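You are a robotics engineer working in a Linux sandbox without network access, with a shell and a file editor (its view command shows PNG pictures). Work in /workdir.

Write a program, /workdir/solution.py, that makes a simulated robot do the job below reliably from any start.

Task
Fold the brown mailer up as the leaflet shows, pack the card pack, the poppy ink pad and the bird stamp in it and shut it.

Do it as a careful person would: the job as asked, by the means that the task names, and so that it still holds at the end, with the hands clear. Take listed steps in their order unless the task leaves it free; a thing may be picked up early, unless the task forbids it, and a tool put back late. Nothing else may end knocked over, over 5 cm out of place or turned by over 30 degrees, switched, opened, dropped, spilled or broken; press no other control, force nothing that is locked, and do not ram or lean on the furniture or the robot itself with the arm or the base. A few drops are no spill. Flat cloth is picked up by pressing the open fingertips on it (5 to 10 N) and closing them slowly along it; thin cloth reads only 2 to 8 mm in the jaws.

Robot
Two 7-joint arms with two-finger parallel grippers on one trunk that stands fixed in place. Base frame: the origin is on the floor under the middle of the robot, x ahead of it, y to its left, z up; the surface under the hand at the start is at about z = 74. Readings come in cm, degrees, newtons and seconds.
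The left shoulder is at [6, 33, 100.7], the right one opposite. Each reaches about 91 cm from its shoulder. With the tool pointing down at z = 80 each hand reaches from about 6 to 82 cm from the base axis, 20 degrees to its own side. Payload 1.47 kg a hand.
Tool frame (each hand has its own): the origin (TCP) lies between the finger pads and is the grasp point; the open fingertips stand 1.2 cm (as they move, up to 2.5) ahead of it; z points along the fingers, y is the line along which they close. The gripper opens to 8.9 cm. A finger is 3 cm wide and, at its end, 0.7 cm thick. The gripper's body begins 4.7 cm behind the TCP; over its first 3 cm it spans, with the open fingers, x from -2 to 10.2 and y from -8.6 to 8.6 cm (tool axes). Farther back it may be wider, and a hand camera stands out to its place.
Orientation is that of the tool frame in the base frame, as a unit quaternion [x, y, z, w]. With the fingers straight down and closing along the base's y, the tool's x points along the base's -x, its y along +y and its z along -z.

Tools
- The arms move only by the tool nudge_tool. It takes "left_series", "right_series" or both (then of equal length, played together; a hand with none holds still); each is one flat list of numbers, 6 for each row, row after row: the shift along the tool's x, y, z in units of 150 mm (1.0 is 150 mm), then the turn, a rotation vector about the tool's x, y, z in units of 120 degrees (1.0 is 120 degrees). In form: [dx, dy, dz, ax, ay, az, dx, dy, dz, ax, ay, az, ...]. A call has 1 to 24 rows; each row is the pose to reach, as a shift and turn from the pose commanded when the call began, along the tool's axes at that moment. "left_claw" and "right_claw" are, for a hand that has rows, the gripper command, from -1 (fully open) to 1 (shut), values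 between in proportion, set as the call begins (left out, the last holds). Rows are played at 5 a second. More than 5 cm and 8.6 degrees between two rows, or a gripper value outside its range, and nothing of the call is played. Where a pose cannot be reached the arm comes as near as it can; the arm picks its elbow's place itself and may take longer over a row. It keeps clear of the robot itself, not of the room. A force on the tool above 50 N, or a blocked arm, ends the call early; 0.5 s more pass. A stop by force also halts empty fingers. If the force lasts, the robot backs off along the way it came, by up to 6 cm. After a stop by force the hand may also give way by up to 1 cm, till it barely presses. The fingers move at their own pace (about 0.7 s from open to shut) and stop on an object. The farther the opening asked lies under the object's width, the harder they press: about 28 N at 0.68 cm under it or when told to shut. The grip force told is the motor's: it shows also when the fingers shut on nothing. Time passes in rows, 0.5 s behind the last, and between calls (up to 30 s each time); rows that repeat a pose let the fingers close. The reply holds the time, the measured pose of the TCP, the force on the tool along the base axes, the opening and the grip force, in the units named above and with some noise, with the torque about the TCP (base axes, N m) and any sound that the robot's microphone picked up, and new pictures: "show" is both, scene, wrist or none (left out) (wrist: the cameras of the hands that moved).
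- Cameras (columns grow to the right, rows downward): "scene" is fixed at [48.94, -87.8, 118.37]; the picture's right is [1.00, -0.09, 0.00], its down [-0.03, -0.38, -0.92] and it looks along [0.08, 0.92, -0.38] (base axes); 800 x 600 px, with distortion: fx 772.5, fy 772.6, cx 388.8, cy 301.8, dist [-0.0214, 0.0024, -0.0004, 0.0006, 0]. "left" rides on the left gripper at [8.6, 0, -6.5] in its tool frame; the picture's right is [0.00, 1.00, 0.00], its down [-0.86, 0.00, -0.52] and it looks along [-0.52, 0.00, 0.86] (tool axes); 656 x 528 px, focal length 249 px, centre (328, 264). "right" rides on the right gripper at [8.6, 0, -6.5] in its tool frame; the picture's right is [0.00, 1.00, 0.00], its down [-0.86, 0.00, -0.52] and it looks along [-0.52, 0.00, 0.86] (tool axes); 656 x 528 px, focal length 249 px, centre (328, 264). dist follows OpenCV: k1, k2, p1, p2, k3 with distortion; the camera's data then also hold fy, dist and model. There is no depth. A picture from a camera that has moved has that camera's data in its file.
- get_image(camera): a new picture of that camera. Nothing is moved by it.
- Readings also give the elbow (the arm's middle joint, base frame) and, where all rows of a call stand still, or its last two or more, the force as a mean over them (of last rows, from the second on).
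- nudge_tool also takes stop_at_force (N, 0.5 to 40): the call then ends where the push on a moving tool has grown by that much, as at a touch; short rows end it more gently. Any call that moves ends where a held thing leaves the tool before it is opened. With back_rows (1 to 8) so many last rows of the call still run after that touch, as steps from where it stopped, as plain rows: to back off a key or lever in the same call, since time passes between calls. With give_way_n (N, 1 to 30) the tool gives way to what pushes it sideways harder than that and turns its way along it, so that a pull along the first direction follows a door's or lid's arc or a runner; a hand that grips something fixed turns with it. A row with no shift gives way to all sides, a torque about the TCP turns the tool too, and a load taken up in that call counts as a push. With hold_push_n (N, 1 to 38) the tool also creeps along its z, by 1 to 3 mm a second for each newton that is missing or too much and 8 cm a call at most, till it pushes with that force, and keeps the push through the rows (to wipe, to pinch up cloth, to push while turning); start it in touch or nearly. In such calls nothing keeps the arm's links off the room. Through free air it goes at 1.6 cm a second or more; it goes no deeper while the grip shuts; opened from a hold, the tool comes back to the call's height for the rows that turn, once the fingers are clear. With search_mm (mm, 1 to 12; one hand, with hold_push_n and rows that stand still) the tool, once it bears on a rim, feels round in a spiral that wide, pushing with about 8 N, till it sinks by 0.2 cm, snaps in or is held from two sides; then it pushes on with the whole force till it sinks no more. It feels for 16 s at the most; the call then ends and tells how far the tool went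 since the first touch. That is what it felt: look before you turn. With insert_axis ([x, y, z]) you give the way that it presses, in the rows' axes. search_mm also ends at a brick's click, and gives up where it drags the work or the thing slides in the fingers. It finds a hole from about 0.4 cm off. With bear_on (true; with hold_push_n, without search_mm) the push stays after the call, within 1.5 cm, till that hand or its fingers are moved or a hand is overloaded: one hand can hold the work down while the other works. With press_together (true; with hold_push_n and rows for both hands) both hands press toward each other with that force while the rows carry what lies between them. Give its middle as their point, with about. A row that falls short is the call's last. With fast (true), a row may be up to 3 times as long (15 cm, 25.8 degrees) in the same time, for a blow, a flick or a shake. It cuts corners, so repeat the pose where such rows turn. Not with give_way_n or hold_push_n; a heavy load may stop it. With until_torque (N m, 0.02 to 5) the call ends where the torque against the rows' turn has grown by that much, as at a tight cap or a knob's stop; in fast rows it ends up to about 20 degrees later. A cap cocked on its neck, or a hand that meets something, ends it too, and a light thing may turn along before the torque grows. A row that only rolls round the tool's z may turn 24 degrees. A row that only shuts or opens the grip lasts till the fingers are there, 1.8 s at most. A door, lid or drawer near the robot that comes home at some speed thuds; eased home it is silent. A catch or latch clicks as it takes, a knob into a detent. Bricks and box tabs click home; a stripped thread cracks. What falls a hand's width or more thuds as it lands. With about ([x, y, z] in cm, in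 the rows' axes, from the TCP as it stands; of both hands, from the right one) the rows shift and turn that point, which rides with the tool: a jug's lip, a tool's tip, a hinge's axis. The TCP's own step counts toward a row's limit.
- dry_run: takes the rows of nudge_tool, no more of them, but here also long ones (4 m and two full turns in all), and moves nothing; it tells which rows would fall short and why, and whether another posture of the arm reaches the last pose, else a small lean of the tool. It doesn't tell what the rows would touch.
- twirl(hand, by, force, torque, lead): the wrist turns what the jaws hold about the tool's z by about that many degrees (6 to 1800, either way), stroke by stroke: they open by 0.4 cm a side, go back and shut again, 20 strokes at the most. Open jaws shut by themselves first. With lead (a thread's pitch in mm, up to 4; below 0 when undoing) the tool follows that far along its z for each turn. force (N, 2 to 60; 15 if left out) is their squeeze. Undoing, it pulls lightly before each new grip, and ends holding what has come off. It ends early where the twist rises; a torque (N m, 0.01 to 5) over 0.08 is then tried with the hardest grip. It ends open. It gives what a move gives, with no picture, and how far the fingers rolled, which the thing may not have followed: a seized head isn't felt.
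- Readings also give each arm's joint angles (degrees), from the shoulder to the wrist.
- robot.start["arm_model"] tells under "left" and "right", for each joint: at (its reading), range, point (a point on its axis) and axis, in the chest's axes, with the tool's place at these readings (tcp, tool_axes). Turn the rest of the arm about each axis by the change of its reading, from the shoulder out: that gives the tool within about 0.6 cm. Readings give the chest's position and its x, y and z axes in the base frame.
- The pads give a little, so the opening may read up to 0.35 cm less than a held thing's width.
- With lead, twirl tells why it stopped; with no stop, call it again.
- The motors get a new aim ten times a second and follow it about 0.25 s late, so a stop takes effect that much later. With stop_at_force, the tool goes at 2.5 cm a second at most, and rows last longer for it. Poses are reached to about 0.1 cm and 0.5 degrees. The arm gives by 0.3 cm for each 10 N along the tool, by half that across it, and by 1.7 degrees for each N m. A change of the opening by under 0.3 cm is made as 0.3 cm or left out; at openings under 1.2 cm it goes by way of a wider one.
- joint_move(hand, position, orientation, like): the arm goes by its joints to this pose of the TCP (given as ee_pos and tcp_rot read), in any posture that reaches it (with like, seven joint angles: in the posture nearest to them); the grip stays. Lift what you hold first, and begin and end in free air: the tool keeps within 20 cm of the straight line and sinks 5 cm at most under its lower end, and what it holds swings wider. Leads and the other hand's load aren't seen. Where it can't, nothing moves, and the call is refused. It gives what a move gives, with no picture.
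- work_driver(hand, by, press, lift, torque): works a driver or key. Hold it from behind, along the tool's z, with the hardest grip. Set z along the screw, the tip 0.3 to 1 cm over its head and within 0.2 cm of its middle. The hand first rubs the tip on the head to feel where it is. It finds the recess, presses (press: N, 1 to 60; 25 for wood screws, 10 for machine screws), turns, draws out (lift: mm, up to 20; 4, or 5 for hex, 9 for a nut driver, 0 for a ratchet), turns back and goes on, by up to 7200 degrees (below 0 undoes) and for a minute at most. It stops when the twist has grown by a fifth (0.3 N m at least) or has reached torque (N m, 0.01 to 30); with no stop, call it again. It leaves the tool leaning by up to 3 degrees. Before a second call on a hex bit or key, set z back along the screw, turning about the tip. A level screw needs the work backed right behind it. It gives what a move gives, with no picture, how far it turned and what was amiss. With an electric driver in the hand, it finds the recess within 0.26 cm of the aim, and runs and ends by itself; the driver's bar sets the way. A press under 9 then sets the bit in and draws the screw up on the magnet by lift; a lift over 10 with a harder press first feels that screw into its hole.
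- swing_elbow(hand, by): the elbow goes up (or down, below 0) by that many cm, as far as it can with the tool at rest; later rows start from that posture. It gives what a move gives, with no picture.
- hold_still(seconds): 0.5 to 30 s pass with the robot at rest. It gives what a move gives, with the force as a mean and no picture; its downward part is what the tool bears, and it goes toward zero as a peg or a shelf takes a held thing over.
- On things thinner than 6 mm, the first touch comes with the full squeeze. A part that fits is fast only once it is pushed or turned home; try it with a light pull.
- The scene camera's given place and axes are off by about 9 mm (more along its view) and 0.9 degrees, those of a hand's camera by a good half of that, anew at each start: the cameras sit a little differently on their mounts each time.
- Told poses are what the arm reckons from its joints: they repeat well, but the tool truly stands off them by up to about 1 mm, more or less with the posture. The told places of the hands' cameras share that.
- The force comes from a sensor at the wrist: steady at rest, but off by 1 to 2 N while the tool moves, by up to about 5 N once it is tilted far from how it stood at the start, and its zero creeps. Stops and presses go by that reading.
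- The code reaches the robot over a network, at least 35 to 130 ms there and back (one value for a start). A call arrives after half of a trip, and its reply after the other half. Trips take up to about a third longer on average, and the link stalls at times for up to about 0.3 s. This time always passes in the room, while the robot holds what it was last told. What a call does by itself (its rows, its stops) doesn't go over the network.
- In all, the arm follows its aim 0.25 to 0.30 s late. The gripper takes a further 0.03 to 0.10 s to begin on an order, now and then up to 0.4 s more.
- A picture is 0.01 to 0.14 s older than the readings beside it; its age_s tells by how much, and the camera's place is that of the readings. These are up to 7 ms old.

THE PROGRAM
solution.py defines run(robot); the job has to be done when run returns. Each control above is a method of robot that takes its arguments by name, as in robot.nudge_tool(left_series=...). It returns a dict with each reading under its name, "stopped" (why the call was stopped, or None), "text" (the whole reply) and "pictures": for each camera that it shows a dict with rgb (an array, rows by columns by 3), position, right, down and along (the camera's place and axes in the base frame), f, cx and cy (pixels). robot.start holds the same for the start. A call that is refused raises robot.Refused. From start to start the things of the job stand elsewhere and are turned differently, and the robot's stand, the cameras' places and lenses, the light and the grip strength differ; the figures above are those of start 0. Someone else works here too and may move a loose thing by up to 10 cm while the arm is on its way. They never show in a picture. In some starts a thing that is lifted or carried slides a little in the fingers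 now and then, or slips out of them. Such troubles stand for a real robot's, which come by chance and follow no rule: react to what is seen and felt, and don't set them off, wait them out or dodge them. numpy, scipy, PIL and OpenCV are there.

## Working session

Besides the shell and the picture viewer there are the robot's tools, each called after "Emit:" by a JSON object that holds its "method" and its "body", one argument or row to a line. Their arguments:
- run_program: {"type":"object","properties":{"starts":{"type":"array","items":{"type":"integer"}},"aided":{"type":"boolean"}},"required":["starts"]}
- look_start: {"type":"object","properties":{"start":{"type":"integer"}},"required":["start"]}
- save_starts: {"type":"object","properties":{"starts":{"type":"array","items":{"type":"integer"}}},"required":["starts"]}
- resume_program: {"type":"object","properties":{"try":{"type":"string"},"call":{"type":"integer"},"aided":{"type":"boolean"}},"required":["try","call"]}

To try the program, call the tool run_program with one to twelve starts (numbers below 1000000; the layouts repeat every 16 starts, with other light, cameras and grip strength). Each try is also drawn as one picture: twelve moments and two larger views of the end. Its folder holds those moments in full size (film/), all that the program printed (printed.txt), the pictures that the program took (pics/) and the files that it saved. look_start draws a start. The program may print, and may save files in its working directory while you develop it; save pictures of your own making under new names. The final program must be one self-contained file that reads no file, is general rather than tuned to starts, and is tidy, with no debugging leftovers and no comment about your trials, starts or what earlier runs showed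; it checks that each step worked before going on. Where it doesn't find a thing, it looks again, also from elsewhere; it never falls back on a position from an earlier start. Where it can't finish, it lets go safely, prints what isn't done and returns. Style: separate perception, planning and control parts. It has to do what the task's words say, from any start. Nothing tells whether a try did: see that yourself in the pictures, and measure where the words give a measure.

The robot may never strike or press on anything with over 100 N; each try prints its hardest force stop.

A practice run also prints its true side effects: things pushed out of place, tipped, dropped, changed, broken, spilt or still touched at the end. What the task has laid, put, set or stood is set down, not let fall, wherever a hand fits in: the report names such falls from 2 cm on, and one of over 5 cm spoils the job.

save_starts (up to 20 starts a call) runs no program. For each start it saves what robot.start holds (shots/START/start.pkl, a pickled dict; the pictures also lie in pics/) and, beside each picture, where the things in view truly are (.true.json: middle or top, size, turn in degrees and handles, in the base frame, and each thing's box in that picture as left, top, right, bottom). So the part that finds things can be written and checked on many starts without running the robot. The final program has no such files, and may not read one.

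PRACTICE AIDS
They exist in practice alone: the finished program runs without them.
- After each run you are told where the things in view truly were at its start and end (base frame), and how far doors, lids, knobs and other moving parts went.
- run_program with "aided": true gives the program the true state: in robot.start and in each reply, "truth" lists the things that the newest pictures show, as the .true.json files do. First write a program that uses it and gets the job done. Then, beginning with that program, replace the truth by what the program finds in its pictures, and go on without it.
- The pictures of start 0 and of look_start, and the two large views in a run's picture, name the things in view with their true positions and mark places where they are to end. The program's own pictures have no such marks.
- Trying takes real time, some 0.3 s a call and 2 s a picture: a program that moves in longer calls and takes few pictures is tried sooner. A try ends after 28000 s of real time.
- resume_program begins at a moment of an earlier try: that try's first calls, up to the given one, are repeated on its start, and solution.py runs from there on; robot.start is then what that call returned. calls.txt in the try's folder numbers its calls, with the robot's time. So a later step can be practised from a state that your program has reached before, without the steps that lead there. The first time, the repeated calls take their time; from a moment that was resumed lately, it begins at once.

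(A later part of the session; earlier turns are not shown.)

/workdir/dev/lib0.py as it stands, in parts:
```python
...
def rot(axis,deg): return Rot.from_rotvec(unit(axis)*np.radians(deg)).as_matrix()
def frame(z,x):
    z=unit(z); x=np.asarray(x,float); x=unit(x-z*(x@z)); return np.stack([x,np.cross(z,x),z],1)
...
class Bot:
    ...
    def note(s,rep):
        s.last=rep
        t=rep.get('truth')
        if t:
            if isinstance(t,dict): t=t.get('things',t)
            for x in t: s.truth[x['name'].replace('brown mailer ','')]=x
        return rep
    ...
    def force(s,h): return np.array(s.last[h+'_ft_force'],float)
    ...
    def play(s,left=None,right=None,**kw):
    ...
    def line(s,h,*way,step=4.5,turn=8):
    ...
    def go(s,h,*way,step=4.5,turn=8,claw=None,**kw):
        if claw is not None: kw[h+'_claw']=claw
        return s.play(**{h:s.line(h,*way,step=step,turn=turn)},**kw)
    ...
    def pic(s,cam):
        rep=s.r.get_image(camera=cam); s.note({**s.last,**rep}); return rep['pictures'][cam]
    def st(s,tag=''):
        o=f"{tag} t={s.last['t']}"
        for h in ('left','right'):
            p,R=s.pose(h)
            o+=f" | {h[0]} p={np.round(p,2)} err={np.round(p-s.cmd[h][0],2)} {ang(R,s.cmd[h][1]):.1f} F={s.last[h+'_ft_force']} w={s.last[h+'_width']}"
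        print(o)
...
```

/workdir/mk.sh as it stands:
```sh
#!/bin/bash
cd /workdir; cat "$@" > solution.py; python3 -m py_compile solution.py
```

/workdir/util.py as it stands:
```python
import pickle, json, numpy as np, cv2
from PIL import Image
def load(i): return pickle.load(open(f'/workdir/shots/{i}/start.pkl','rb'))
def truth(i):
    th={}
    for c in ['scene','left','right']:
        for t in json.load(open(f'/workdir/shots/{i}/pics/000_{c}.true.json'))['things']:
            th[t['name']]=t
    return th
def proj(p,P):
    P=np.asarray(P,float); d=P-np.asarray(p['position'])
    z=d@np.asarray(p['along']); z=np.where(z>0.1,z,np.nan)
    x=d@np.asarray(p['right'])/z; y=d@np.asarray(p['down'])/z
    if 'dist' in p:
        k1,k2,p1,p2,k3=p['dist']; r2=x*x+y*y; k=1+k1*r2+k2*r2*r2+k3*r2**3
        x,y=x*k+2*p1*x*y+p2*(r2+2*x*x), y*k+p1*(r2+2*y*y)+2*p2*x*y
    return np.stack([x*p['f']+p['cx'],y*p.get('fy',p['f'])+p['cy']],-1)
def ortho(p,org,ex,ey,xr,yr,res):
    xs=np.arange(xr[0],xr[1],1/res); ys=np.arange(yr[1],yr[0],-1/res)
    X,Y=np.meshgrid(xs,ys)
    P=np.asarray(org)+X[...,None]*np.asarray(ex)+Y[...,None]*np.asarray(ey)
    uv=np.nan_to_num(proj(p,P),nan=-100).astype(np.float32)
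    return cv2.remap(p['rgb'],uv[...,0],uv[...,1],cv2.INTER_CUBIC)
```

```bash
cd /workdir; ls -R runs/002_start15 | head -50; cat runs/002_start15/calls.txt; head -c 600 runs/002_start15/printed.txt
```

```text
runs/002_start15:
calls.txt
film
film.png
pics
printed.txt
solution.py

runs/002_start15/film:
00_0s.png
01_0s.png
02_8s.png
03_8s.png
04_8s.png
05_13s.png
06_13s.png
07_16s.png
08_16s.png
09_16s.png
10_16s.png
11_16s.png

runs/002_start15/pics:
000_left.json
000_left.png
000_right.json
000_right.png
000_scene.json
000_scene.png
001_left.json
001_left.png
003_right.json
003_right.png
006_right.json
006_right.png
010_right.json
010_right.png
013_scene.json
013_scene.png
1 2.9 s nudge_tool
2 4.7 s nudge_tool
3 8.2 s nudge_tool
4 11.9 s nudge_tool
5 12.0 s get_image
6 13.4 s nudge_tool
7 14.1 s nudge_tool
8 14.2 s get_image
9 15.3 s nudge_tool
10 16.1 s nudge_tool
11 16.2 s get_image
12 16.2 s dry_run
<class 'list'> [{'name': 'brown mailer', 'centre': [53.7, 23.5, 74.1], 'size': [19.6, 12.3, 0.3], 'yaw': -89.0, 'tilt': 0, 'foot_top_z': [74.0, 74.3]}, {'name': 'card pack', 'centre': [70.5, -16.4, 75.2], 'size': [8.5, 5.5, 1.6], 'yaw': -80.0, 'tilt': 0, 'foot_top_z': [74.4, 76.0]}, {'name': 'brown mailer inside',
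['Refused', 'start']
leaflet t=2.9 | l p=[66.04  8.14 97.99] err=[ 0.04  0.14 -0.01] 0.1 F=[0.1, -0.3, 0.2] w=8.89 | r p=[ 44.08 -14.13 100.91] err=[-0.01  0.01  0.01] 0.0 F=[-0.1, 0.0, 0.0] w=8.89
t: 2.9
left_ee_pos: [66.04, 8.14, 97.99]
left_tcp_rot: [0.0, 0.985, 0.001, 0.173]
left
```

View /workdir/runs/002_start15/film.png

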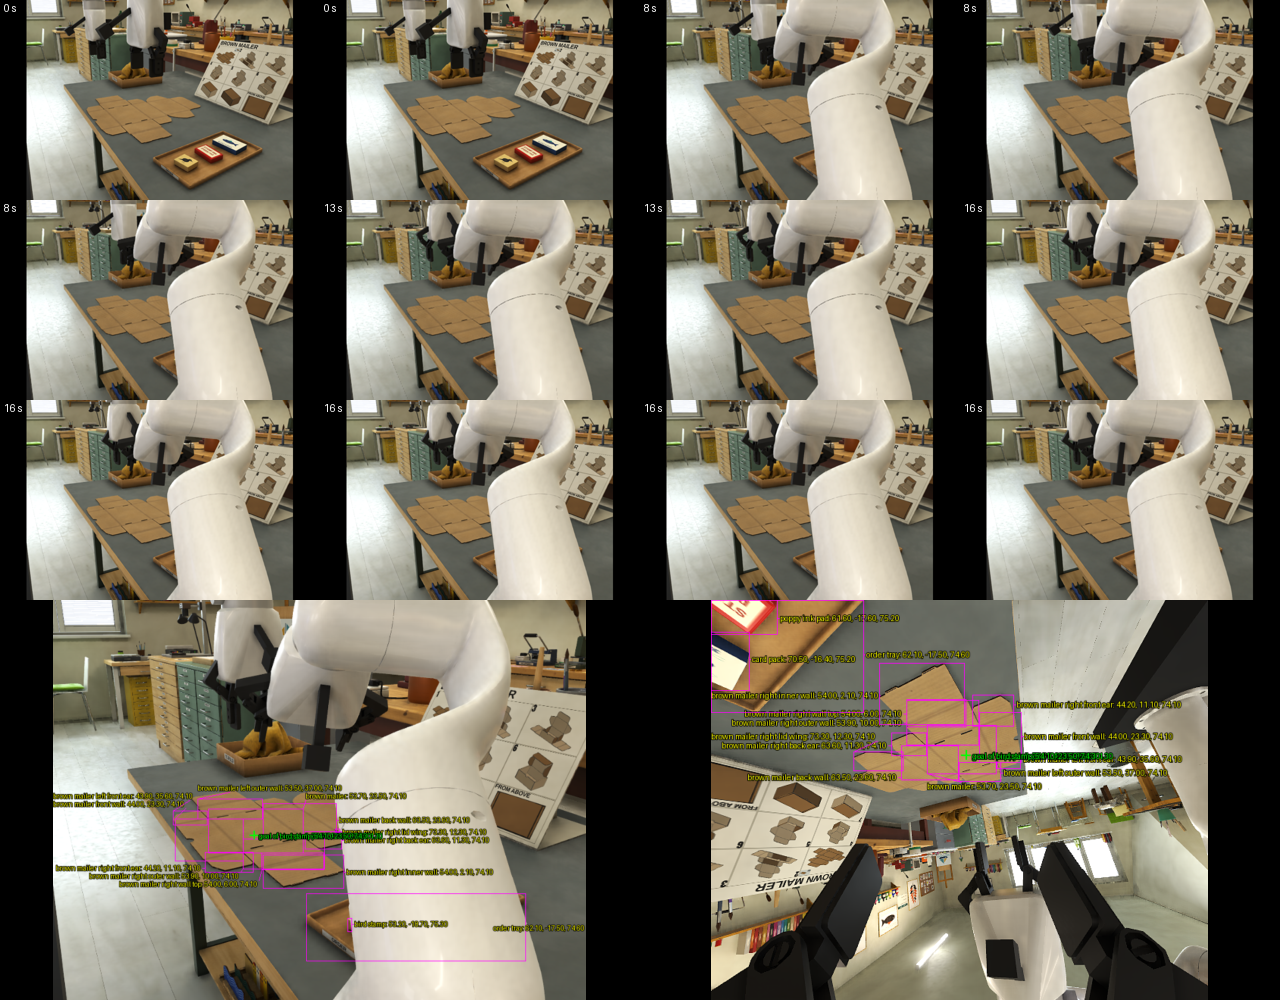

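```bash
cd /workdir; python3 - <<'E'
from util import *
d='runs/002_start15/pics/'
im=Image.open(d+'001_left.png').rotate(180)
im.crop((150,0,560,330)).resize((1230,990),Image.LANCZOS).save('v/a.png')
ims=[Image.open(d+n).rotate(180).crop((130,20,420,330)).resize((580,620),Image.LANCZOS) for n in ('003_right.png','006_right.png','010_right.png')]
Image.fromarray(np.hstack([np.array(i) for i in ims])).save('v/b.png')
E
```

```text
(no output)
```

View /workdir/v/a.png

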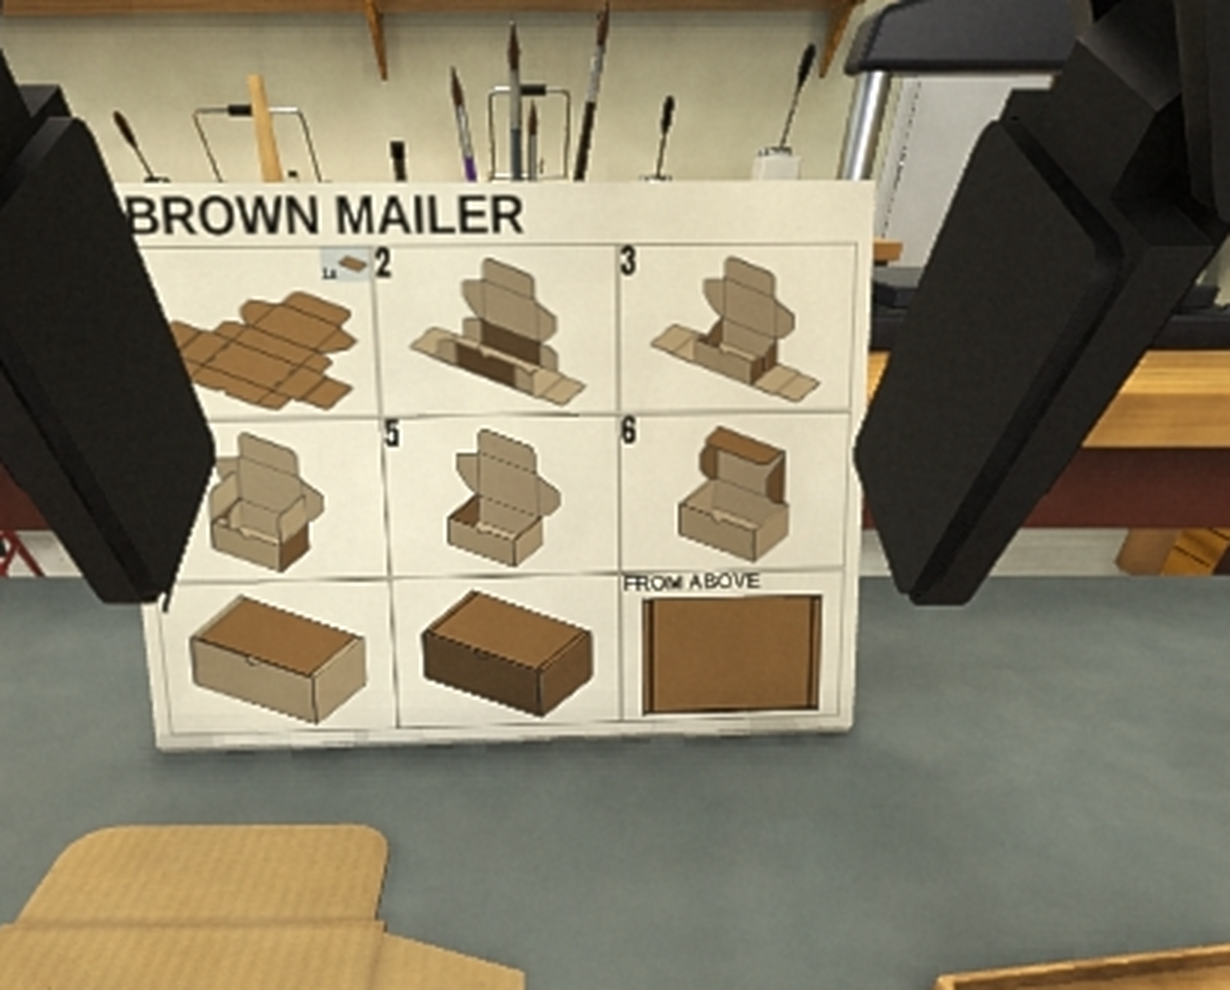

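View /workdir/v/b.png

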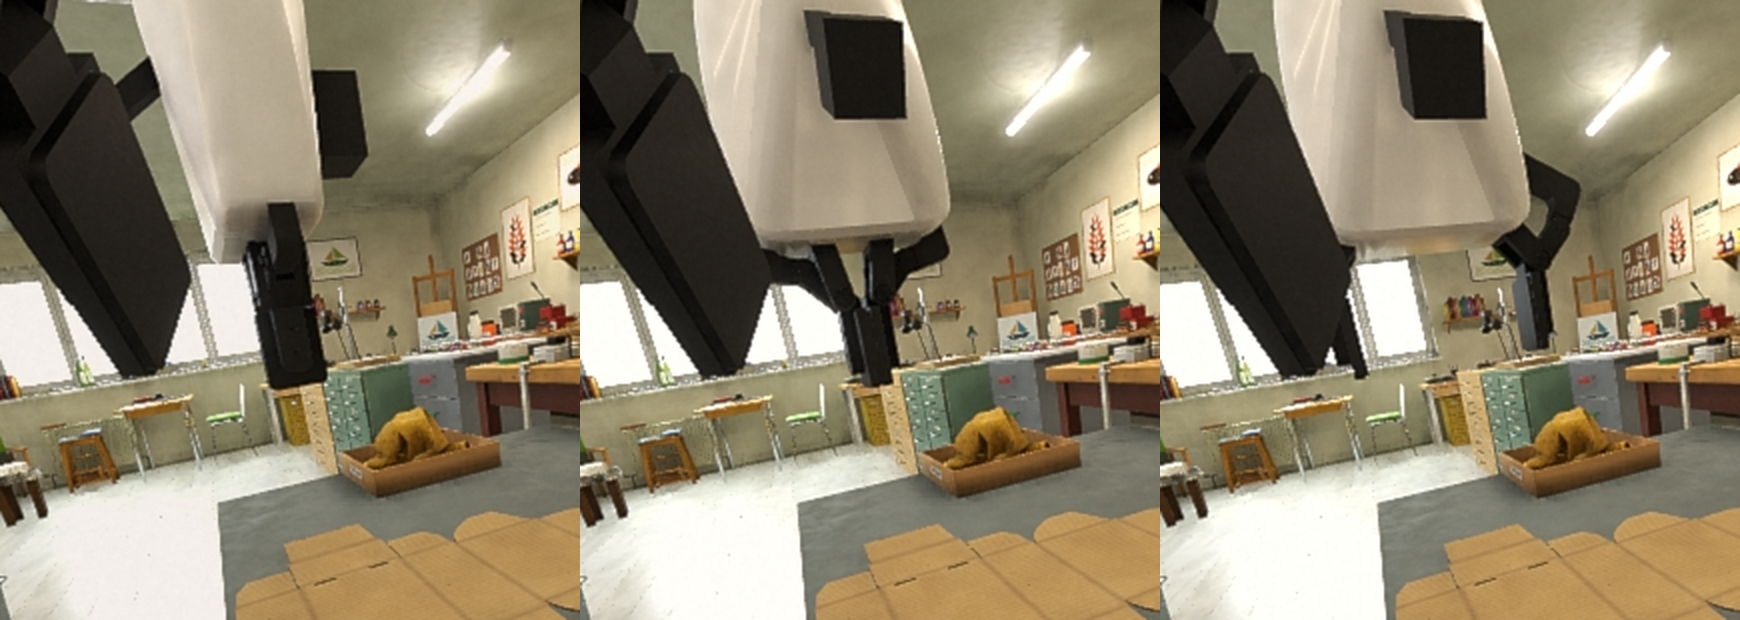

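```bash
cd /workdir; cat >> dev/lib0.py <<'E'

class MF:
    def __init__(s,b):
        m=b.truth['brown mailer']; s.c=np.array([m['centre'][0],m['centre'][1],74.0]); s.R=rot([0,0,1],m['yaw'])
    def P(s,*p): return s.c+s.R@np.array(p,float)
    def V(s,*v): return s.R@np.array(v,float)
    def inv(s,p): return s.R.T@(np.asarray(p)-s.c)
    def pose(s,p,z=(0,0,-1),x=(0,-1,0),off=(0,0,2.5)):
        R=s.R@frame(z,x); return s.P(*p)-R@np.array(off,float),R
def sd(a): return np.sin(np.radians(a))
def cd(a): return np.cos(np.radians(a))
def hs(b,*names):
    return ' '.join(f"{n}={b.truth[n]['now']}" for n in names if n in b.truth)
E
cat > dev/e2.py <<'E'
def run(robot):
    b=Bot(robot); m=MF(b)
    def log(tag):
        t=b.truth['brown mailer']
        p,R=b.pose('right')
        print(tag,'t',b.last['t'],'tip',np.round(m.inv(p+R[:,2]*2.5),2),'FR',np.round(m.R.T@b.force('right'),1),'FL',np.round(m.R.T@b.force('left'),1),hs(b,'front wall','right front ear','left front ear'),t['centre'],t['yaw'],t['tilt'])
    zl=(sd(20),0,-cd(20))
    b.go('left',m.pose((-7,2,3),zl),claw=1)
    b.go('left',m.pose((-7,2,-0.5),zl),stop_at_force=15,step=0.5); b.st('press')
    print(m.inv(b.pose('left')[0]+b.pose('left')[1][:,2]*2.5))
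    b.go('right',m.pose((15,-17,12)),m.pose((6,-15.6,3)),claw=1); b.st('pre')
    b.go('right',m.pose((6,-15.6,-1.0)),stop_at_force=3,step=0.5,show='wrist'); log('down')
    z=m.inv(b.pose('right')[0])[2]-2.5
    b.go('right',m.pose((6,-15.6,z+0.1))); log('down')
    b.go('right',m.pose((6,-14,z+0.1)),stop_at_force=3,step=0.2); log('edge')
    y0=m.inv(b.pose('right')[0])[1]
    r=-6.15-(y0+1.5)
    for a in [3,6,10,15,20,30,40]:
        b.go('right',m.pose((6,-6.15-r*cd(a)-1.5+0.03,z+0.1+r*sd(a))),step=0.3); log(f'a{a}')
    b.pic('scene')
    for y in [-12,-11,-10,-9,-8,-7,-6,-5]:
        b.go('right',m.pose((6,y,4 if y<-6 else 3.5)),step=0.5); log(f'y{y}')
    b.pic('scene')
    for y in [-6,-7,-8,-9,-10,-11,-12,-13,-15]:
        b.go('right',m.pose((6,y,4)),step=0.5); log(f'y{y}')
    for k in range(4):
        b.note(robot.hold_still(seconds=5)); log('wait')
    b.pic('scene');log('end')
E
./mk.sh dev/lib0.py dev/e2.py
```

```text
(no output)
```

Emit:
{"method": "run_program", "body": {
  "starts": [15],
  "aided": true
}}

```text
start 15: the program ran to its end; ended at 60 s after 37 calls; force stops 0; side effects: order box is still touched; picture: runs/003_start15/film.png
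truly, at the start (base frame, cm): brown mailer middle [53.7, 23.5, 74.1], turned -89.0 degrees; card pack middle [70.5, -16.4, 75.2], turned -80.0 degrees; brown mailer inside top [54.1, 23.5, 74.3], turned -89.0 degrees; poppy ink pad middle [61.6, -17.6, 75.2], turned -87.0 degrees; bird stamp middle [53.2, -18.7, 75.3], turned -77.0 degrees; brown mailer front wall middle [44.0, 23.3, 74.1], turned to 0.0 degrees (shut 90.0, open 0.0); brown mailer left front ear middle [43.9, 35.6, 74.1], turned to -0.0 degrees (shut 90.0, open 0.0); brown mailer left outer wall middle [53.5, 37.0, 74.1], turned to 0.0 degrees (shut 90.0, open 0.0); brown mailer right front ear middle [44.2, 11.1, 74.1], turned to -0.0 degrees (shut 90.0, open 0.0); brown mailer left wall top middle [53.5, 40.9, 74.1], turned to 0.0 degrees (shut 90.0, open 0.0); brown mailer right outer wall middle [53.9, 10.0, 74.1], turned to 0.0 degrees (shut 90.0, open 0.0); brown mailer back wall middle [63.5, 23.6, 74.1], turned to -0.0 degrees (shut 90.0, open 0.0); order tray middle [62.1, -17.5, 74.6], turned -83.0 degrees; brown mailer left inner wall middle [53.4, 44.9, 74.1], turned to 0.0 degrees (shut 90.0, open 0.0); brown mailer left back ear middle [63.2, 35.9, 74.1], turned to 0.0 degrees (shut 90.0, open 0.0); brown mailer right inner wall middle [54.0, 2.1, 74.1], turned to 0.0 degrees (shut 90.0, open 0.0)
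truly, at the end (base frame, cm): brown mailer middle [54.5, 23.5, 74.1], turned -88.0 degrees; card pack middle [70.5, -16.4, 75.2], turned -80.0 degrees; brown mailer inside top [54.9, 23.5, 74.3], turned -88.0 degrees; poppy ink pad middle [61.6, -17.6, 75.2], turned -87.0 degrees; bird stamp middle [53.2, -18.7, 75.3], turned -77.0 degrees; brown mailer left outer wall middle [53.9, 37.0, 74.1], turned to -0.0 degrees (shut 90.0, open 0.0); brown mailer left back ear middle [63.7, 36.1, 74.2], turned to 0.0 degrees (shut 90.0, open 0.0); brown mailer left wall top middle [53.8, 41.0, 74.1], turned to -0.0 degrees (shut 90.0, open 0.0); brown mailer front wall middle [44.7, 23.1, 74.1], turned to -0.0 degrees (shut 90.0, open 0.0); brown mailer right front ear middle [45.4, 10.8, 74.2], turned to 0.0 degrees (shut 90.0, open 0.0); brown mailer back wall middle [64.3, 23.9, 74.1], turned to -0.0 degrees (shut 90.0, open 0.0); brown mailer left front ear middle [44.3, 35.3, 74.2], turned to 0.0 degrees (shut 90.0, open 0.0); brown mailer left inner wall middle [53.6, 44.9, 74.1], turned to 0.0 degrees (shut 90.0, open 0.0); brown mailer left lid wing middle [73.5, 35.7, 74.2], turned to 0.0 degrees (shut 90.0, open 0.0); brown mailer right outer wall middle [55.1, 10.0, 74.1], turned to -0.0 degrees (shut 90.0, open 0.0); brown mailer lid middle [73.9, 24.3, 74.1], turned to 0.0 degrees (shut 90.0, open 0.0)
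truly, parts that move: brown mailer front wall turns from 90 (shut) to 0 (open) degrees: 0 at the start, 0 to 0 on the way, -0 at the end; brown mailer left front ear turns from 90 (shut) to 0 (open) degrees: -0 at the start, -0 to -0 on the way, 0 at the end; brown mailer left outer wall turns from 90 (shut) to 0 (open) degrees: 0 at the start, 0 to 0 on the way, -0 at the end; brown mailer right front ear turns from 90 (shut) to 0 (open) degrees: -0 at the start, -0 to -0 on the way, 0 at the end; brown mailer left wall top turns from 90 (shut) to 0 (open) degrees: 0 at the start, 0 to 0 on the way, -0 at the end; brown mailer right outer wall turns from 90 (shut) to 0 (open) degrees: 0 at the start, 0 to 0 on the way, -0 at the end; brown mailer back wall turns from 90 (shut) to 0 (open) degrees: -0 at the start, -0 to -0 on the way, -0 at the end; brown mailer left inner wall turns from 90 (shut) to 0 (open) degrees: 0 at the start, 0 to 0 on the way, 0 at the end
0
y-6 t 27.1 tip [ 5.95 -6.07  3.52] FR [-0.2 -0.2  0. ] FL [-0.  -0.3  1. ] front wall=-0.0 right front ear=0.0 left front ear=0.0 [54.5, 23.5, 74.1] -88.0 0
y-5 t 28.0 tip [ 5.93 -5.05  3.52] FR [ 0.1 -0.1 -0.1] FL [-0.1 -0.2  0.9] front wall=-0.0 right front ear=0.0 left front ear=0.0 [54.5, 23.5, 74.1] -88.0 0
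y-6 t 29.3 tip [ 5.99 -6.03  4.  ] FR [-0.3  0.1 -0.7] FL [0.  0.2 0.6] front wall=0.0 right front ear=0.0 left front ear=0.0 [54.5, 23.5, 74.1] -88.0 0
y-7 t 30.2 tip [ 5.96 -6.97  4.04] FR [ 0.1  0.1 -0.5] FL [ 0.1 -0.   0.8] front wall=0.0 right front ear=0.0 left front ear=0.0 [54.5, 23.5, 74.1] -88.0 0
y-8 t 31.4 tip [ 5.99 -8.02  3.97] FR [ 0.1  0.1 -0.1] FL [-0.1  0.   0.8] front wall=0.0 right front ear=0.0 left front ear=0.0 [54.5, 23.5, 74.1] -88.0 0
y-9 t 32.4 tip [ 6.03 -9.    3.97] FR [-0.2 -0.2 -0.4] FL [0.  0.2 0.7] front wall=0.0 right front ear=0.0 left front ear=0.0 [54.5, 23.5, 74.1] -88.0 0
y-10 t 33.3 tip [ 6.   -9.99  4.03] FR [-0.1  0.  -0.1] FL [0.  0.1 0.7] front wall=0.0 right front ear=0.0 left front ear=0.0 [54.5, 23.5, 74.1] -88.0 0
y-11 t 34.3 tip [  5.97 -11.01   4.02] FR [ 0.   0.1 -0.2] FL [0.1 0.1 0.8] front wall=0.0 right front ear=0.0 left front ear=0.0 [54.5, 23.5, 74.1] -88.0 0
y-12 t 35.3 tip [  6.01 -12.03   3.98] FR [-0.1  0.1 -0.2] FL [0.1 0.2 0.5] front wall=0.0 right front ear=0.0 left front ear=0.0 [54.5, 23.5, 74.1] -88.0 0
y-13 t 36.2 tip [  5.97 -13.02   3.99] FR [ 0.2 -0.2 -0.4] FL [0.  0.2 0.8] front wall=0.0 right front ear=0.0 left front ear=0.0 [54.5, 23.5, 74.1] -88.0 0
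y-15 t 37.6 tip [  6.01 -15.     3.97] FR [ 0.2  0.2 -0.1] FL [-0.1  0.1  0.8] front wall=0.0 right front ear=0.0 left front ear=0.0 [54.5, 23.5, 74.1] -88.0 0
wait t 43.1 tip [  6.   -15.     3.96] FR [0.1 0.2 0. ] FL [ 0.1 -0.   1. ] front wall=0.0 right front ear=0.0 left front ear=0.0 [54.5, 23.5, 74.1] -88.0 0
wait t 48.7 tip [  6.   -15.     3.96] FR [0. 0. 0.] FL [0.  0.  0.9] front wall=0.0 right front ear=0.0 left front ear=0.0 [54.5, 23.5, 74.1] -88.0 0
wait t 54.3 tip [  6.   -15.     3.96] FR [0.1 0.1 0.1] FL [ 0.1 -0.1  0.9] front wall=-0.0 right front ear=0.0 left front ear=0.0 [54.5, 23.5, 74.1] -88.0 0
wait t 59.9 tip [  6.   -15.     3.96] FR [0.  0.2 0. ] FL [ 0.1 -0.   0.9] front wall=-0.0 right front ear=0.0 left front ear=0.0 [54.5, 23.5, 74.1] -88.0 0
end t 59.9 tip [  6.   -15.     3.96] FR [0.  0.2 0. ] FL [ 0.1 -0.   0.9] front wall=-0.0 right front ear=0.0 left front ear=0.0 [54.5, 23.5, 74.1] -88.0 0
```

```bash
cd /workdir; cat $(ls -d runs/* | tail -1)/printed.txt
```

```text
  stopped: stopped in row 7 (left hand): the force on the tool changed by as much as was asked; the commanded pose now lies on the row's line, as far along as the tool got
press t=4.8 | l p=[55.56 31.4  76.73] err=[0. 0. 0.] 0.0 F=[-0.6, 0.2, 3.2] w=0.0 | r p=[ 44.08 -14.14 100.91] err=[-0.01  0.    0.01] 0.0 F=[-0.2, -0.3, -0.5] w=8.89
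[-7.02370511  2.00129328  0.3762879 ]
pre t=7.2 | l p=[55.55 31.4  76.73] err=[-0.01  0.    0.  ] 0.0 F=[-0.2, 0.4, 3.3] w=0.0 | r p=[38.22 17.28 79.45] err=[ 0.01  0.05 -0.05] 0.3 F=[0.1, 0.1, 0.6] w=0.0
  stopped: stopped in row 8 (right hand): the force on the tool changed by as much as was asked; the commanded pose now lies on the row's line, as far along as the tool got
down t 9.3 tip [  5.98 -15.58  -0.06] FR [-0.2  0.   0.1] FL [0.2 0.4 1.2] front wall=0.0 right front ear=0.0 left front ear=0.0 [53.8, 23.4, 74.1] -89.0 0
down t 10.1 tip [  5.99 -15.57   0.06] FR [-0.1  0.1 -0.3] FL [0.2 0.1 1.1] front wall=0.0 right front ear=0.0 left front ear=0.0 [53.8, 23.4, 74.1] -89.0 0
edge t 12.5 tip [  6.06 -13.98   0.02] FR [ 0.2 -0.5  0. ] FL [-0.2  0.7  1.1] front wall=-0.0 right front ear=0.0 left front ear=0.0 [54.5, 23.5, 74.2] -88.0 0
a3 t 13.4 tip [  5.97 -13.97   0.36] FR [ 0.2 -0.4 -0.2] FL [-0.2  0.3  0.9] front wall=0.0 right front ear=0.0 left front ear=0.0 [54.5, 23.5, 74.1] -88.0 0
a6 t 14.4 tip [  5.98 -13.98   0.72] FR [-0.1 -0.3  0. ] FL [-0.1  0.3  0.9] front wall=0.0 right front ear=0.0 left front ear=0.0 [54.5, 23.5, 74.1] -88.0 0
a10 t 15.4 tip [  6.04 -13.85   1.15] FR [-0.1  0.  -0.5] FL [-0.1  0.5  0.9] front wall=0.0 right front ear=0.0 left front ear=0.0 [54.5, 23.5, 74.1] -88.0 0
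a15 t 16.3 tip [  5.96 -13.73   1.67] FR [0.2 0.2 0. ] FL [-0.1  0.3  0.8] front wall=0.0 right front ear=0.0 left front ear=0.0 [54.5, 23.5, 74.1] -88.0 0
a20 t 17.3 tip [  6.03 -13.63   2.18] FR [-0.  -0.3 -0.2] FL [-0.1  0.1  0.9] front wall=0.0 right front ear=0.0 left front ear=0.0 [54.5, 23.5, 74.1] -88.0 0
a30 t 18.7 tip [  5.96 -13.12   3.22] FR [-0.5 -0.2 -0.3] FL [0.  0.1 0.8] front wall=0.0 right front ear=0.0 left front ear=0.0 [54.5, 23.5, 74.1] -88.0 0
a40 t 20.0 tip [  6.   -12.45   4.09] FR [ 0.2 -0.2  0. ] FL [-0.2  0.   0.8] front wall=-0.0 right front ear=0.0 left front ear=0.0 [54.5, 23.5, 74.1] -88.0 0
y-12 t 20.9 tip [  6.   -12.07   3.94] FR [-0.2  0.2 -0.5] FL [-0.1 -0.5  1.4] front wall=-0.0 right front ear=0.0 left front ear=0.0 [54.5, 23.5, 74.1] -88.0 0
y-11 t 21.8 tip [  5.99 -11.04   3.97] FR [-0.2  0.2 -0.2] FL [-0.1 -0.3  0.9] front wall=-0.0 right front ear=0.0 left front ear=0.0 [54.5, 23.5, 74.1] -88.0 0
y-10 t 22.8 tip [  5.97 -10.01   3.96] FR [-0.2 -0.1 -0.3] FL [-0.1 -0.2  1.1] front wall=-0.0 right front ear=0.0 left front ear=0.0 [54.5, 23.5, 74.1] -88.0 0
y-9 t 23.8 tip [ 6.   -9.07  3.96] FR [ 0.2 -0.1 -0.3] FL [-0.  -0.2  0.9] front wall=-0.0 right front ear=0.0 left front ear=0.0 [54.5, 23.5, 74.1] -88.0 0
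y-8 t 24.7 tip [ 5.98 -8.01  4.  ] FR [-0.  -0.1 -0.3] FL [-0.1 -0.3  1.1] front wall=-0.0 right front ear=0.0 left front ear=0.0 [54.5, 23.5, 74.1] -88.0 0
y-7 t 25.9 tip [ 5.98 -7.05  3.99] FR [ 0.1  0.2 -0.5] FL [-0.1 -0.2  1. ] front wall=0.0 right front ear=0.0 left front ear=0.0 [54.5, 23.5, 74.1] -88.0 0
y-6 t 27.1 tip [ 5.95 -6.07  3.52] FR [-0.2 -0.2  0. ] FL [-0.  -0.3  1. ] front wall=-0.0 right front ear=0.0 left front ear=0.0 [54.5, 23.5, 74.1] -88.0 0
y-5 t 28.0 tip [ 5.93 -5.05  3.52] FR [ 0.1 -0.1 -0.1] FL [-0.1 -0.2  0.9] front wall=-0.0 right front ear=0.0 left front ear=0.0 [54.5, 23.5, 74.1] -88.0 0
y-6 t 29.3 tip [ 5.99 -6.03  4.  ] FR [-0.3  0.1 -0.7] FL [0.  0.2 0.6] front wall=0.0 right front ear=0.0 left front ear=0.0 [54.5, 23.5, 74.1] -88.0 0
y-7 t 30.2 tip [ 5.96 -6.97  4.04] FR [ 0.1  0.1 -0.5] FL [ 0.1 -0.   0.8] front wall=0.0 right front ear=0.0 left front ear=0.0 [54.5, 23.5, 74.1] -88.0 0
y-8 t 31.4 tip [ 5.99 -8.02  3.97] FR [ 0.1  0.1 -0.1] FL [-0.1  0.   0.8] front wall=0.0 right front ear=0.0 left front ear=0.0 [54.5, 23.5, 74.1] -88.0 0
y-9 t 32.4 tip [ 6.03 -9.    3.97] FR [-0.2 -0.2 -0.4] FL [0.  0.2 0.7] front wall=0.0 right front ear=0.0 left front ear=0.0 [54.5, 23.5, 74.1] -88.0 0
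y-10 t 33.3 tip [ 6.   -9.99  4.03] FR [-0.1  0.  -0.1] FL [0.  0.1 0.7] front wall=0.0 right front ear=0.0 left front ear=0.0 [54.5, 23.5, 74.1] -88.0 0
y-11 t 34.3 tip [  5.97 -11.01   4.02] FR [ 0.   0.1 -0.2] FL [0.1 0.1 0.8] front wall=0.0 right front ear=0.0 left front ear=0.0 [54.5, 23.5, 74.1] -88.0 0
y-12 t 35.3 tip [  6.01 -12.03   3.98] FR [-0.1  0.1 -0.2] FL [0.1 0.2 0.5] front wall=0.0 right front ear=0.0 left front ear=0.0 [54.5, 23.5, 74.1] -88.0 0
y-13 t 36.2 tip [  5.97 -13.02   3.99] FR [ 0.2 -0.2 -0.4] FL [0.  0.2 0.8] front wall=0.0 right front ear=0.0 left front ear=0.0 [54.5, 23.5, 74.1] -88.0 0
y-15 t 37.6 tip [  6.01 -15.     3.97] FR [ 0.2  0.2 -0.1] FL [-0.1  0.1  0.8] front wall=0.0 right front ear=0.0 left front ear=0.0 [54.5, 23.5, 74.1] -88.0 0
wait t 43.1 tip [  6.   -15.     3.96] FR [0.1 0.2 0. ] FL [ 0.1 -0.   1. ] front wall=0.0 right front ear=0.0 left front ear=0.0 [54.5, 23.5, 74.1] -88.0 0
wait t 48.7 tip [  6.   -15.     3.96] FR [0. 0. 0.] FL [0.  0.  0.9] front wall=0.0 right front ear=0.0 left front ear=0.0 [54.5, 23.5, 74.1] -88.0 0
wait t 54.3 tip [  6.   -15.     3.96] FR [0.1 0.1 0.1] FL [ 0.1 -0.1  0.9] front wall=-0.0 right front ear=0.0 left front ear=0.0 [54.5, 23.5, 74.1] -88.0 0
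wait t 59.9 tip [  6.   -15.     3.96] FR [0.  0.2 0. ] FL [ 0.1 -0.   0.9] front wall=-0.0 right front ear=0.0 left front ear=0.0 [54.5, 23.5, 74.1] -88.0 0
end t 59.9 tip [  6.   -15.     3.96] FR [0.  0.2 0. ] FL [ 0.1 -0.   0.9] front wall=-0.0 right front ear=0.0 left front ear=0.0 [54.5, 23.5, 74.1] -88.0 0
```

```bash
cd /workdir; which gcc g++ cc clang tcc; cat >> dev/lib0.py <<'E'
import builtins
def print(*a,**k):
    with open('log.txt','a') as f: builtins.print(*a,file=f,**k)
def r1(v): return '['+' '.join(f'{x:.1f}' for x in v)+']'
def r2(v): return '['+' '.join(f'{x:.2f}' for x in v)+']'
E
cat > dev/e2.py <<'E'
def run(robot):
    b=Bot(robot); m=MF(b)
    def log(tag):
        t=b.truth['brown mailer']
        p,R=b.pose('right')
        print(tag,'t',b.last['t'],'tip',r2(m.inv(p+R[:,2]*2.5)),'FR',r1(m.R.T@b.force('right')),'FL',r1(m.R.T@b.force('left')),hs(b,'front wall'),t['centre'],t['yaw'],t['tilt'])
    zl=(sd(20),0,-cd(20))
    b.play(left=b.line('left',m.pose((-7,2,1),zl)),right=b.line('right',m.pose((15,-17,12)),m.pose((6,-15.3,2))),left_claw=1,right_claw=1)
    b.go('left',(None,None),hold_push_n=20,bear_on=True); b.st('press')
    b.go('right',m.pose((6,-15.3,0.08)),step=1); log('down')
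    z=0.08
    b.go('right',m.pose((6,-14.7,z)),step=0.2); log('edge')
    r=-6.15-(-14.7+1.5)
    for a in [5,10,20,30,40]:
        b.go('right',m.pose((6,-6.15-r*cd(a)-1.5,z+r*sd(a))),step=0.3); log(f'a{a}')
    for y in [-11,-9,-7.5,-6,-5]:
        b.go('right',m.pose((6,y,4 if y<-6 else 3.5)),step=0.5); log(f'y{y}')
    for y in [-6,-7.5,-9,-11,-13,-15]:
        b.go('right',m.pose((6,y,4)),step=1); log(f'y{y}')
    for k in range(2):
        b.note(robot.hold_still(seconds=4)); log('wait')
E
cat > lg.sh <<'E'
#!/bin/bash
cd /workdir; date; d=$(ls -d runs/* | tail -1); echo $d; find $d -name 'log.txt' -exec cat {} \; | cut -c1-${1:-260}; grep -A12 Traceback $d/printed.txt
E
chmod +x lg.sh; ./mk.sh dev/lib0.py dev/e2.py
```

```text
which: no gcc in (/usr/local/sbin:/usr/local/bin:/usr/sbin:/usr/bin:/sbin:/bin)
which: no g++ in (/usr/local/sbin:/usr/local/bin:/usr/sbin:/usr/bin:/sbin:/bin)
which: no cc in (/usr/local/sbin:/usr/local/bin:/usr/sbin:/usr/bin:/sbin:/bin)
which: no clang in (/usr/local/sbin:/usr/local/bin:/usr/sbin:/usr/bin:/sbin:/bin)
which: no tcc in (/usr/local/sbin:/usr/local/bin:/usr/sbin:/usr/bin:/sbin:/bin)
```

Emit:
{"method": "run_program", "body": {
  "starts": [15],
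  "aided": true
}}

```text
start 15: the program ran to its end; ended at 37 s after 22 calls; force stops 0; side effects: order box is still touched; picture: runs/004_start15/film.png
truly, at the start (base frame, cm): brown mailer middle [53.7, 23.5, 74.1], turned -89.0 degrees; card pack middle [70.5, -16.4, 75.2], turned -80.0 degrees; brown mailer inside top [54.1, 23.5, 74.3], turned -89.0 degrees; poppy ink pad middle [61.6, -17.6, 75.2], turned -87.0 degrees; bird stamp middle [53.2, -18.7, 75.3], turned -77.0 degrees; brown mailer front wall middle [44.0, 23.3, 74.1], turned to 0.0 degrees (shut 90.0, open 0.0); brown mailer left front ear middle [43.9, 35.6, 74.1], turned to -0.0 degrees (shut 90.0, open 0.0); brown mailer left outer wall middle [53.5, 37.0, 74.1], turned to 0.0 degrees (shut 90.0, open 0.0); brown mailer right front ear middle [44.2, 11.1, 74.1], turned to -0.0 degrees (shut 90.0, open 0.0); brown mailer left wall top middle [53.5, 40.9, 74.1], turned to 0.0 degrees (shut 90.0, open 0.0); brown mailer right outer wall middle [53.9, 10.0, 74.1], turned to 0.0 degrees (shut 90.0, open 0.0); brown mailer back wall middle [63.5, 23.6, 74.1], turned to -0.0 degrees (shut 90.0, open 0.0); order tray middle [62.1, -17.5, 74.6], turned -83.0 degrees; brown mailer left inner wall middle [53.4, 44.9, 74.1], turned to 0.0 degrees (shut 90.0, open 0.0); brown mailer left back ear middle [63.2, 35.9, 74.1], turned to 0.0 degrees (shut 90.0, open 0.0); brown mailer right inner wall middle [54.0, 2.1, 74.1], turned to 0.0 degrees (shut 90.0, open 0.0)
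truly, at the end (base frame, cm): brown mailer middle [54.0, 23.3, 74.1], turned -89.0 degrees; card pack middle [70.5, -16.4, 75.2], turned -80.0 degrees; brown mailer inside top [54.4, 23.3, 74.3], turned -89.0 degrees; poppy ink pad middle [61.6, -17.6, 75.2], turned -87.0 degrees; bird stamp middle [53.2, -18.7, 75.3], turned -77.0 degrees; brown mailer left outer wall middle [53.8, 36.8, 74.1], turned to 0.0 degrees (shut 90.0, open 0.0); brown mailer left back ear middle [63.5, 35.7, 74.2], turned to 0.0 degrees (shut 90.0, open 0.0); brown mailer front wall middle [44.2, 23.1, 74.2], turned to 1.2 degrees (shut 90.0, open 0.0); brown mailer left wall top middle [53.7, 40.8, 74.2], turned to -0.0 degrees (shut 90.0, open 0.0); brown mailer right front ear middle [44.5, 10.9, 74.2], turned to 0.0 degrees (shut 90.0, open 0.0); brown mailer back wall middle [63.8, 23.4, 74.1], turned to 0.0 degrees (shut 90.0, open 0.0); brown mailer left front ear middle [44.1, 35.4, 74.2], turned to 0.0 degrees (shut 90.0, open 0.0); brown mailer left inner wall middle [53.6, 44.7, 74.2], turned to -0.0 degrees (shut 90.0, open 0.0); brown mailer left lid wing middle [73.3, 35.0, 74.2], turned to 0.0 degrees (shut 90.0, open 0.0); brown mailer right outer wall middle [54.2, 9.8, 74.2], turned to -0.0 degrees (shut 90.0, open 0.0); brown mailer lid middle [73.4, 23.6, 74.1], turned to -0.0 degrees (shut 90.0, open 0.0)
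truly, parts that move: brown mailer front wall turns from 90 (shut) to 0 (open) degrees: 0 at the start, 0 to 1.2 on the way, 1.2 at the end; brown mailer left front ear turns from 90 (shut) to 0 (open) degrees: -0 at the start, -0 to -0 on the way, 0 at the end; brown mailer left outer wall turns from 90 (shut) to 0 (open) degrees: 0 at the start, 0 to 0 on the way, 0 at the end; brown mailer right front ear turns from 90 (shut) to 0 (open) degrees: -0 at the start, -0 to -0 on the way, 0 at the end; brown mailer left wall top turns from 90 (shut) to 0 (open) degrees: 0 at the start, 0 to 0 on the way, -0 at the end; brown mailer right outer wall turns from 90 (shut) to 0 (open) degrees: 0 at the start, 0 to 0 on the way, -0 at the end; brown mailer back wall turns from 90 (shut) to 0 (open) degrees: -0 at the start, -0 to -0 on the way, 0 at the end; brown mailer left inner wall turns from 90 (shut) to 0 (open) degrees: 0 at the start, 0 to 0 on the way, -0 at the end
```

```bash
cd /workdir; ./lg.sh
```

```text
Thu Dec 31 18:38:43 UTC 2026
runs/004_start15
press t=3.6 | l p=[55.52 31.17 76.83] err=[-0.04 -0.22 -0.52] 0.2 F=[0.0, 0.0, 0.2] w=0.0 | r p=[38.48 17.28 78.46] err=[-0.03  0.05 -0.04] 0.3 F=[0.2, 0.2, -0.2] w=0.0
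down t 4.6 tip [6.04 -15.29 0.13] FR [-0.0 -0.1 -0.1] FL [-5.8 -6.4 19.8] front wall=0.0 [53.9, 23.4, 74.1] -89.0 0
edge t 6.7 tip [5.98 -14.74 0.04] FR [0.4 -0.9 -0.8] FL [-4.7 -5.4 19.3] front wall=0.0 [53.9, 23.3, 74.1] -89.0 0
a5 t 8.1 tip [5.99 -14.61 0.72] FR [-0.0 -0.1 -0.5] FL [-4.0 -4.5 18.8] front wall=1.2 [54.0, 23.3, 74.1] -89.0 0
a10 t 9.4 tip [5.98 -14.57 1.33] FR [-0.2 0.0 -0.7] FL [-3.9 -4.5 18.8] front wall=1.2 [54.0, 23.3, 74.1] -89.0 0
a20 t 11.7 tip [6.01 -14.23 2.48] FR [-0.1 -0.3 -0.4] FL [-3.9 -4.5 18.8] front wall=1.2 [54.0, 23.3, 74.1] -89.0 0
a30 t 13.4 tip [5.98 -13.71 3.66] FR [0.1 -0.2 -0.4] FL [-3.9 -4.3 18.7] front wall=1.2 [54.0, 23.3, 74.1] -89.0 0
a40 t 15.0 tip [5.99 -13.07 4.58] FR [0.1 -0.1 -0.5] FL [-3.9 -4.2 18.6] front wall=1.2 [54.0, 23.3, 74.1] -89.0 0
y-11 t 16.6 tip [6.01 -11.01 3.98] FR [-0.3 0.1 0.0] FL [-3.8 -4.4 18.6] front wall=1.2 [54.0, 23.3, 74.1] -89.0 0
y-9 t 17.9 tip [5.97 -9.02 3.95] FR [-0.1 0.1 -0.3] FL [-3.8 -4.6 19.1] front wall=1.2 [54.0, 23.3, 74.1] -89.0 0
y-7.5 t 19.3 tip [5.98 -7.53 4.02] FR [-0.0 -0.3 -0.1] FL [-3.8 -4.1 18.6] front wall=1.2 [54.0, 23.3, 74.1] -89.0 0
y-6 t 20.7 tip [5.99 -6.04 3.46] FR [0.1 0.1 -0.1] FL [-3.8 -4.3 18.8] front wall=1.2 [54.0, 23.3, 74.1] -89.0 0
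y-5 t 21.8 tip [5.98 -4.99 3.44] FR [-0.1 0.1 -0.3] FL [-3.7 -4.1 18.5] front wall=1.2 [54.0, 23.3, 74.1] -89.0 0
y-6 t 22.9 tip [6.03 -6.00 3.99] FR [-0.1 0.1 -0.5] FL [-4.4 -5.8 21.1] front wall=1.2 [54.0, 23.3, 74.1] -89.0 0
y-7.5 t 23.9 tip [6.04 -7.47 3.95] FR [0.0 0.2 -0.4] FL [-4.1 -4.6 19.0] front wall=1.2 [54.0, 23.3, 74.1] -89.0 0
y-9 t 24.9 tip [6.04 -9.00 4.00] FR [-0.0 -0.1 -0.4] FL [-4.1 -4.7 18.7] front wall=1.2 [54.0, 23.3, 74.1] -89.0 0
y-11 t 25.9 tip [5.98 -11.04 3.99] FR [0.2 0.1 -0.2] FL [-4.1 -4.8 18.9] front wall=1.2 [54.0, 23.3, 74.1] -89.0 0
y-13 t 26.9 tip [6.08 -12.99 3.98] FR [-0.2 0.1 0.0] FL [-4.0 -4.6 18.7] front wall=1.2 [54.0, 23.3, 74.1] -89.0 0
y-15 t 27.8 tip [6.03 -14.99 4.00] FR [0.2 0.2 -0.2] FL [-4.1 -4.5 18.6] front wall=1.2 [54.0, 23.3, 74.1] -89.0 0
wait t 32.4 tip [6.03 -14.97 3.97] FR [0.3 0.3 -0.2] FL [-3.9 -4.6 18.9] front wall=1.2 [54.0, 23.3, 74.1] -89.0 0
wait t 36.9 tip [6.03 -14.97 3.97] FR [0.2 0.3 -0.3] FL [-3.8 -4.5 18.8] front wall=1.2 [54.0, 23.3, 74.1] -89.0 0
```

```bash
cd /workdir; cat > dev/e2.py <<'E'
def run(robot):
    b=Bot(robot); m=MF(b)
    def log(tag):
        t=b.truth['brown mailer']
        p,R=b.pose('right')
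        print(tag,'t',b.last['t'],'tip',r2(m.inv(p+R[:,2]*2.5)),'FR',r1(m.R.T@b.force('right')),'FL',r1(m.R.T@b.force('left')),hs(b,'front wall'),t['centre'],t['yaw'],t['tilt'])
    log('start')
    z=0.08
    y=-14.5
    b.go('right',m.pose((6,y,z)),step=0.3); log('edge')
    while (m.R.T@b.force('right'))[1]>-4 and y<-13.8:
        y+=0.1; b.go('right',m.pose((6,y,z))); log('edge')
    r=-6.15-(y+1.5)
    for a in [3,6,10,20,30,40]:
        b.go('right',m.pose((6,-6.15-r*cd(a)-1.5,z+r*sd(a))),step=0.5); log(f'a{a}')
        if a==10 and b.truth['front wall']['now']<3: return
    for y in [-11,-9,-7.5,-6,-5]:
        b.go('right',m.pose((6,y,4 if y<-6 else 3.5)),step=1); log(f'y{y}')
    for y in [-6,-7.5,-9,-11,-13,-15]:
        b.go('right',m.pose((6,y,4)),step=2); log(f'y{y}')
    for k in range(2):
        b.note(robot.hold_still(seconds=4)); log('wait')
E
./mk.sh dev/lib0.py dev/e2.py
```

```text
(no output)
```

Emit:
{"method": "resume_program", "body": {
  "try": "004_start15",
  "call": 3,
  "aided": true
}}

```text
start 15: the program ran to its end; ended at 10 s after 6 calls; force stops 0; side effects: order box is still touched; picture: runs/005_start15/film.png
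truly, at the start (base frame, cm): brown mailer middle [53.7, 23.5, 74.1], turned -89.0 degrees; card pack middle [70.5, -16.4, 75.2], turned -80.0 degrees; brown mailer inside top [54.1, 23.5, 74.3], turned -89.0 degrees; poppy ink pad middle [61.6, -17.6, 75.2], turned -87.0 degrees; bird stamp middle [53.2, -18.7, 75.3], turned -77.0 degrees; brown mailer front wall middle [44.0, 23.3, 74.1], turned to 0.0 degrees (shut 90.0, open 0.0); brown mailer left front ear middle [43.9, 35.6, 74.1], turned to -0.0 degrees (shut 90.0, open 0.0); brown mailer left outer wall middle [53.5, 37.0, 74.1], turned to 0.0 degrees (shut 90.0, open 0.0); brown mailer right front ear middle [44.2, 11.1, 74.1], turned to -0.0 degrees (shut 90.0, open 0.0); brown mailer left wall top middle [53.5, 40.9, 74.1], turned to 0.0 degrees (shut 90.0, open 0.0); brown mailer right outer wall middle [53.9, 10.0, 74.1], turned to 0.0 degrees (shut 90.0, open 0.0); brown mailer back wall middle [63.5, 23.6, 74.1], turned to -0.0 degrees (shut 90.0, open 0.0); order tray middle [62.1, -17.5, 74.6], turned -83.0 degrees; brown mailer left inner wall middle [53.4, 44.9, 74.1], turned to 0.0 degrees (shut 90.0, open 0.0); brown mailer left back ear middle [63.2, 35.9, 74.1], turned to 0.0 degrees (shut 90.0, open 0.0); brown mailer right inner wall middle [54.0, 2.1, 74.1], turned to 0.0 degrees (shut 90.0, open 0.0)
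truly, at the end (base frame, cm): brown mailer middle [54.3, 23.2, 74.1], turned -88.0 degrees; card pack middle [70.5, -16.4, 75.2], turned -80.0 degrees; brown mailer inside top [54.7, 23.2, 74.3], turned -88.0 degrees; poppy ink pad middle [61.6, -17.6, 75.2], turned -87.0 degrees; bird stamp middle [53.2, -18.7, 75.3], turned -77.0 degrees; brown mailer left outer wall middle [53.8, 36.7, 74.2], turned to 0.0 degrees (shut 90.0, open 0.0); brown mailer front wall middle [44.5, 22.9, 74.2], turned to 0.4 degrees (shut 90.0, open 0.0); brown mailer right front ear middle [45.0, 10.6, 74.2], turned to 0.0 degrees (shut 90.0, open 0.0); brown mailer left back ear middle [63.5, 35.8, 74.2], turned to 0.0 degrees (shut 90.0, open 0.0); brown mailer left wall top middle [53.7, 40.7, 74.2], turned to -0.0 degrees (shut 90.0, open 0.0); brown mailer back wall middle [64.1, 23.6, 74.1], turned to 0.0 degrees (shut 90.0, open 0.0); brown mailer left front ear middle [44.2, 35.1, 74.2], turned to 0.0 degrees (shut 90.0, open 0.0); brown mailer left inner wall middle [53.5, 44.6, 74.2], turned to -0.0 degrees (shut 90.0, open 0.0); brown mailer right outer wall middle [54.7, 9.7, 74.2], turned to 0.0 degrees (shut 90.0, open 0.0); brown mailer left lid wing middle [73.3, 35.4, 74.2], turned to 0.0 degrees (shut 90.0, open 0.0); brown mailer right wall top middle [54.9, 5.8, 74.2], turned to 0.0 degrees (shut 90.0, open 0.0)
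truly, parts that move: brown mailer front wall turns from 90 (shut) to 0 (open) degrees: 0 at the start, 0 to 4.4 on the way, 0.4 at the end; brown mailer left front ear turns from 90 (shut) to 0 (open) degrees: -0 at the start, -0 to -0 on the way, 0 at the end; brown mailer left outer wall turns from 90 (shut) to 0 (open) degrees: 0 at the start, 0 to 0 on the way, 0 at the end; brown mailer right front ear turns from 90 (shut) to 0 (open) degrees: -0 at the start, -0 to -0 on the way, 0 at the end; brown mailer left wall top turns from 90 (shut) to 0 (open) degrees: 0 at the start, 0 to 0 on the way, -0 at the end; brown mailer right outer wall turns from 90 (shut) to 0 (open) degrees: 0 at the start, 0 to 0 on the way, 0 at the end; brown mailer back wall turns from 90 (shut) to 0 (open) degrees: -0 at the start, -0 to -0 on the way, 0 at the end; brown mailer left inner wall turns from 90 (shut) to 0 (open) degrees: 0 at the start, 0 to 0 on the way, -0 at the end
```

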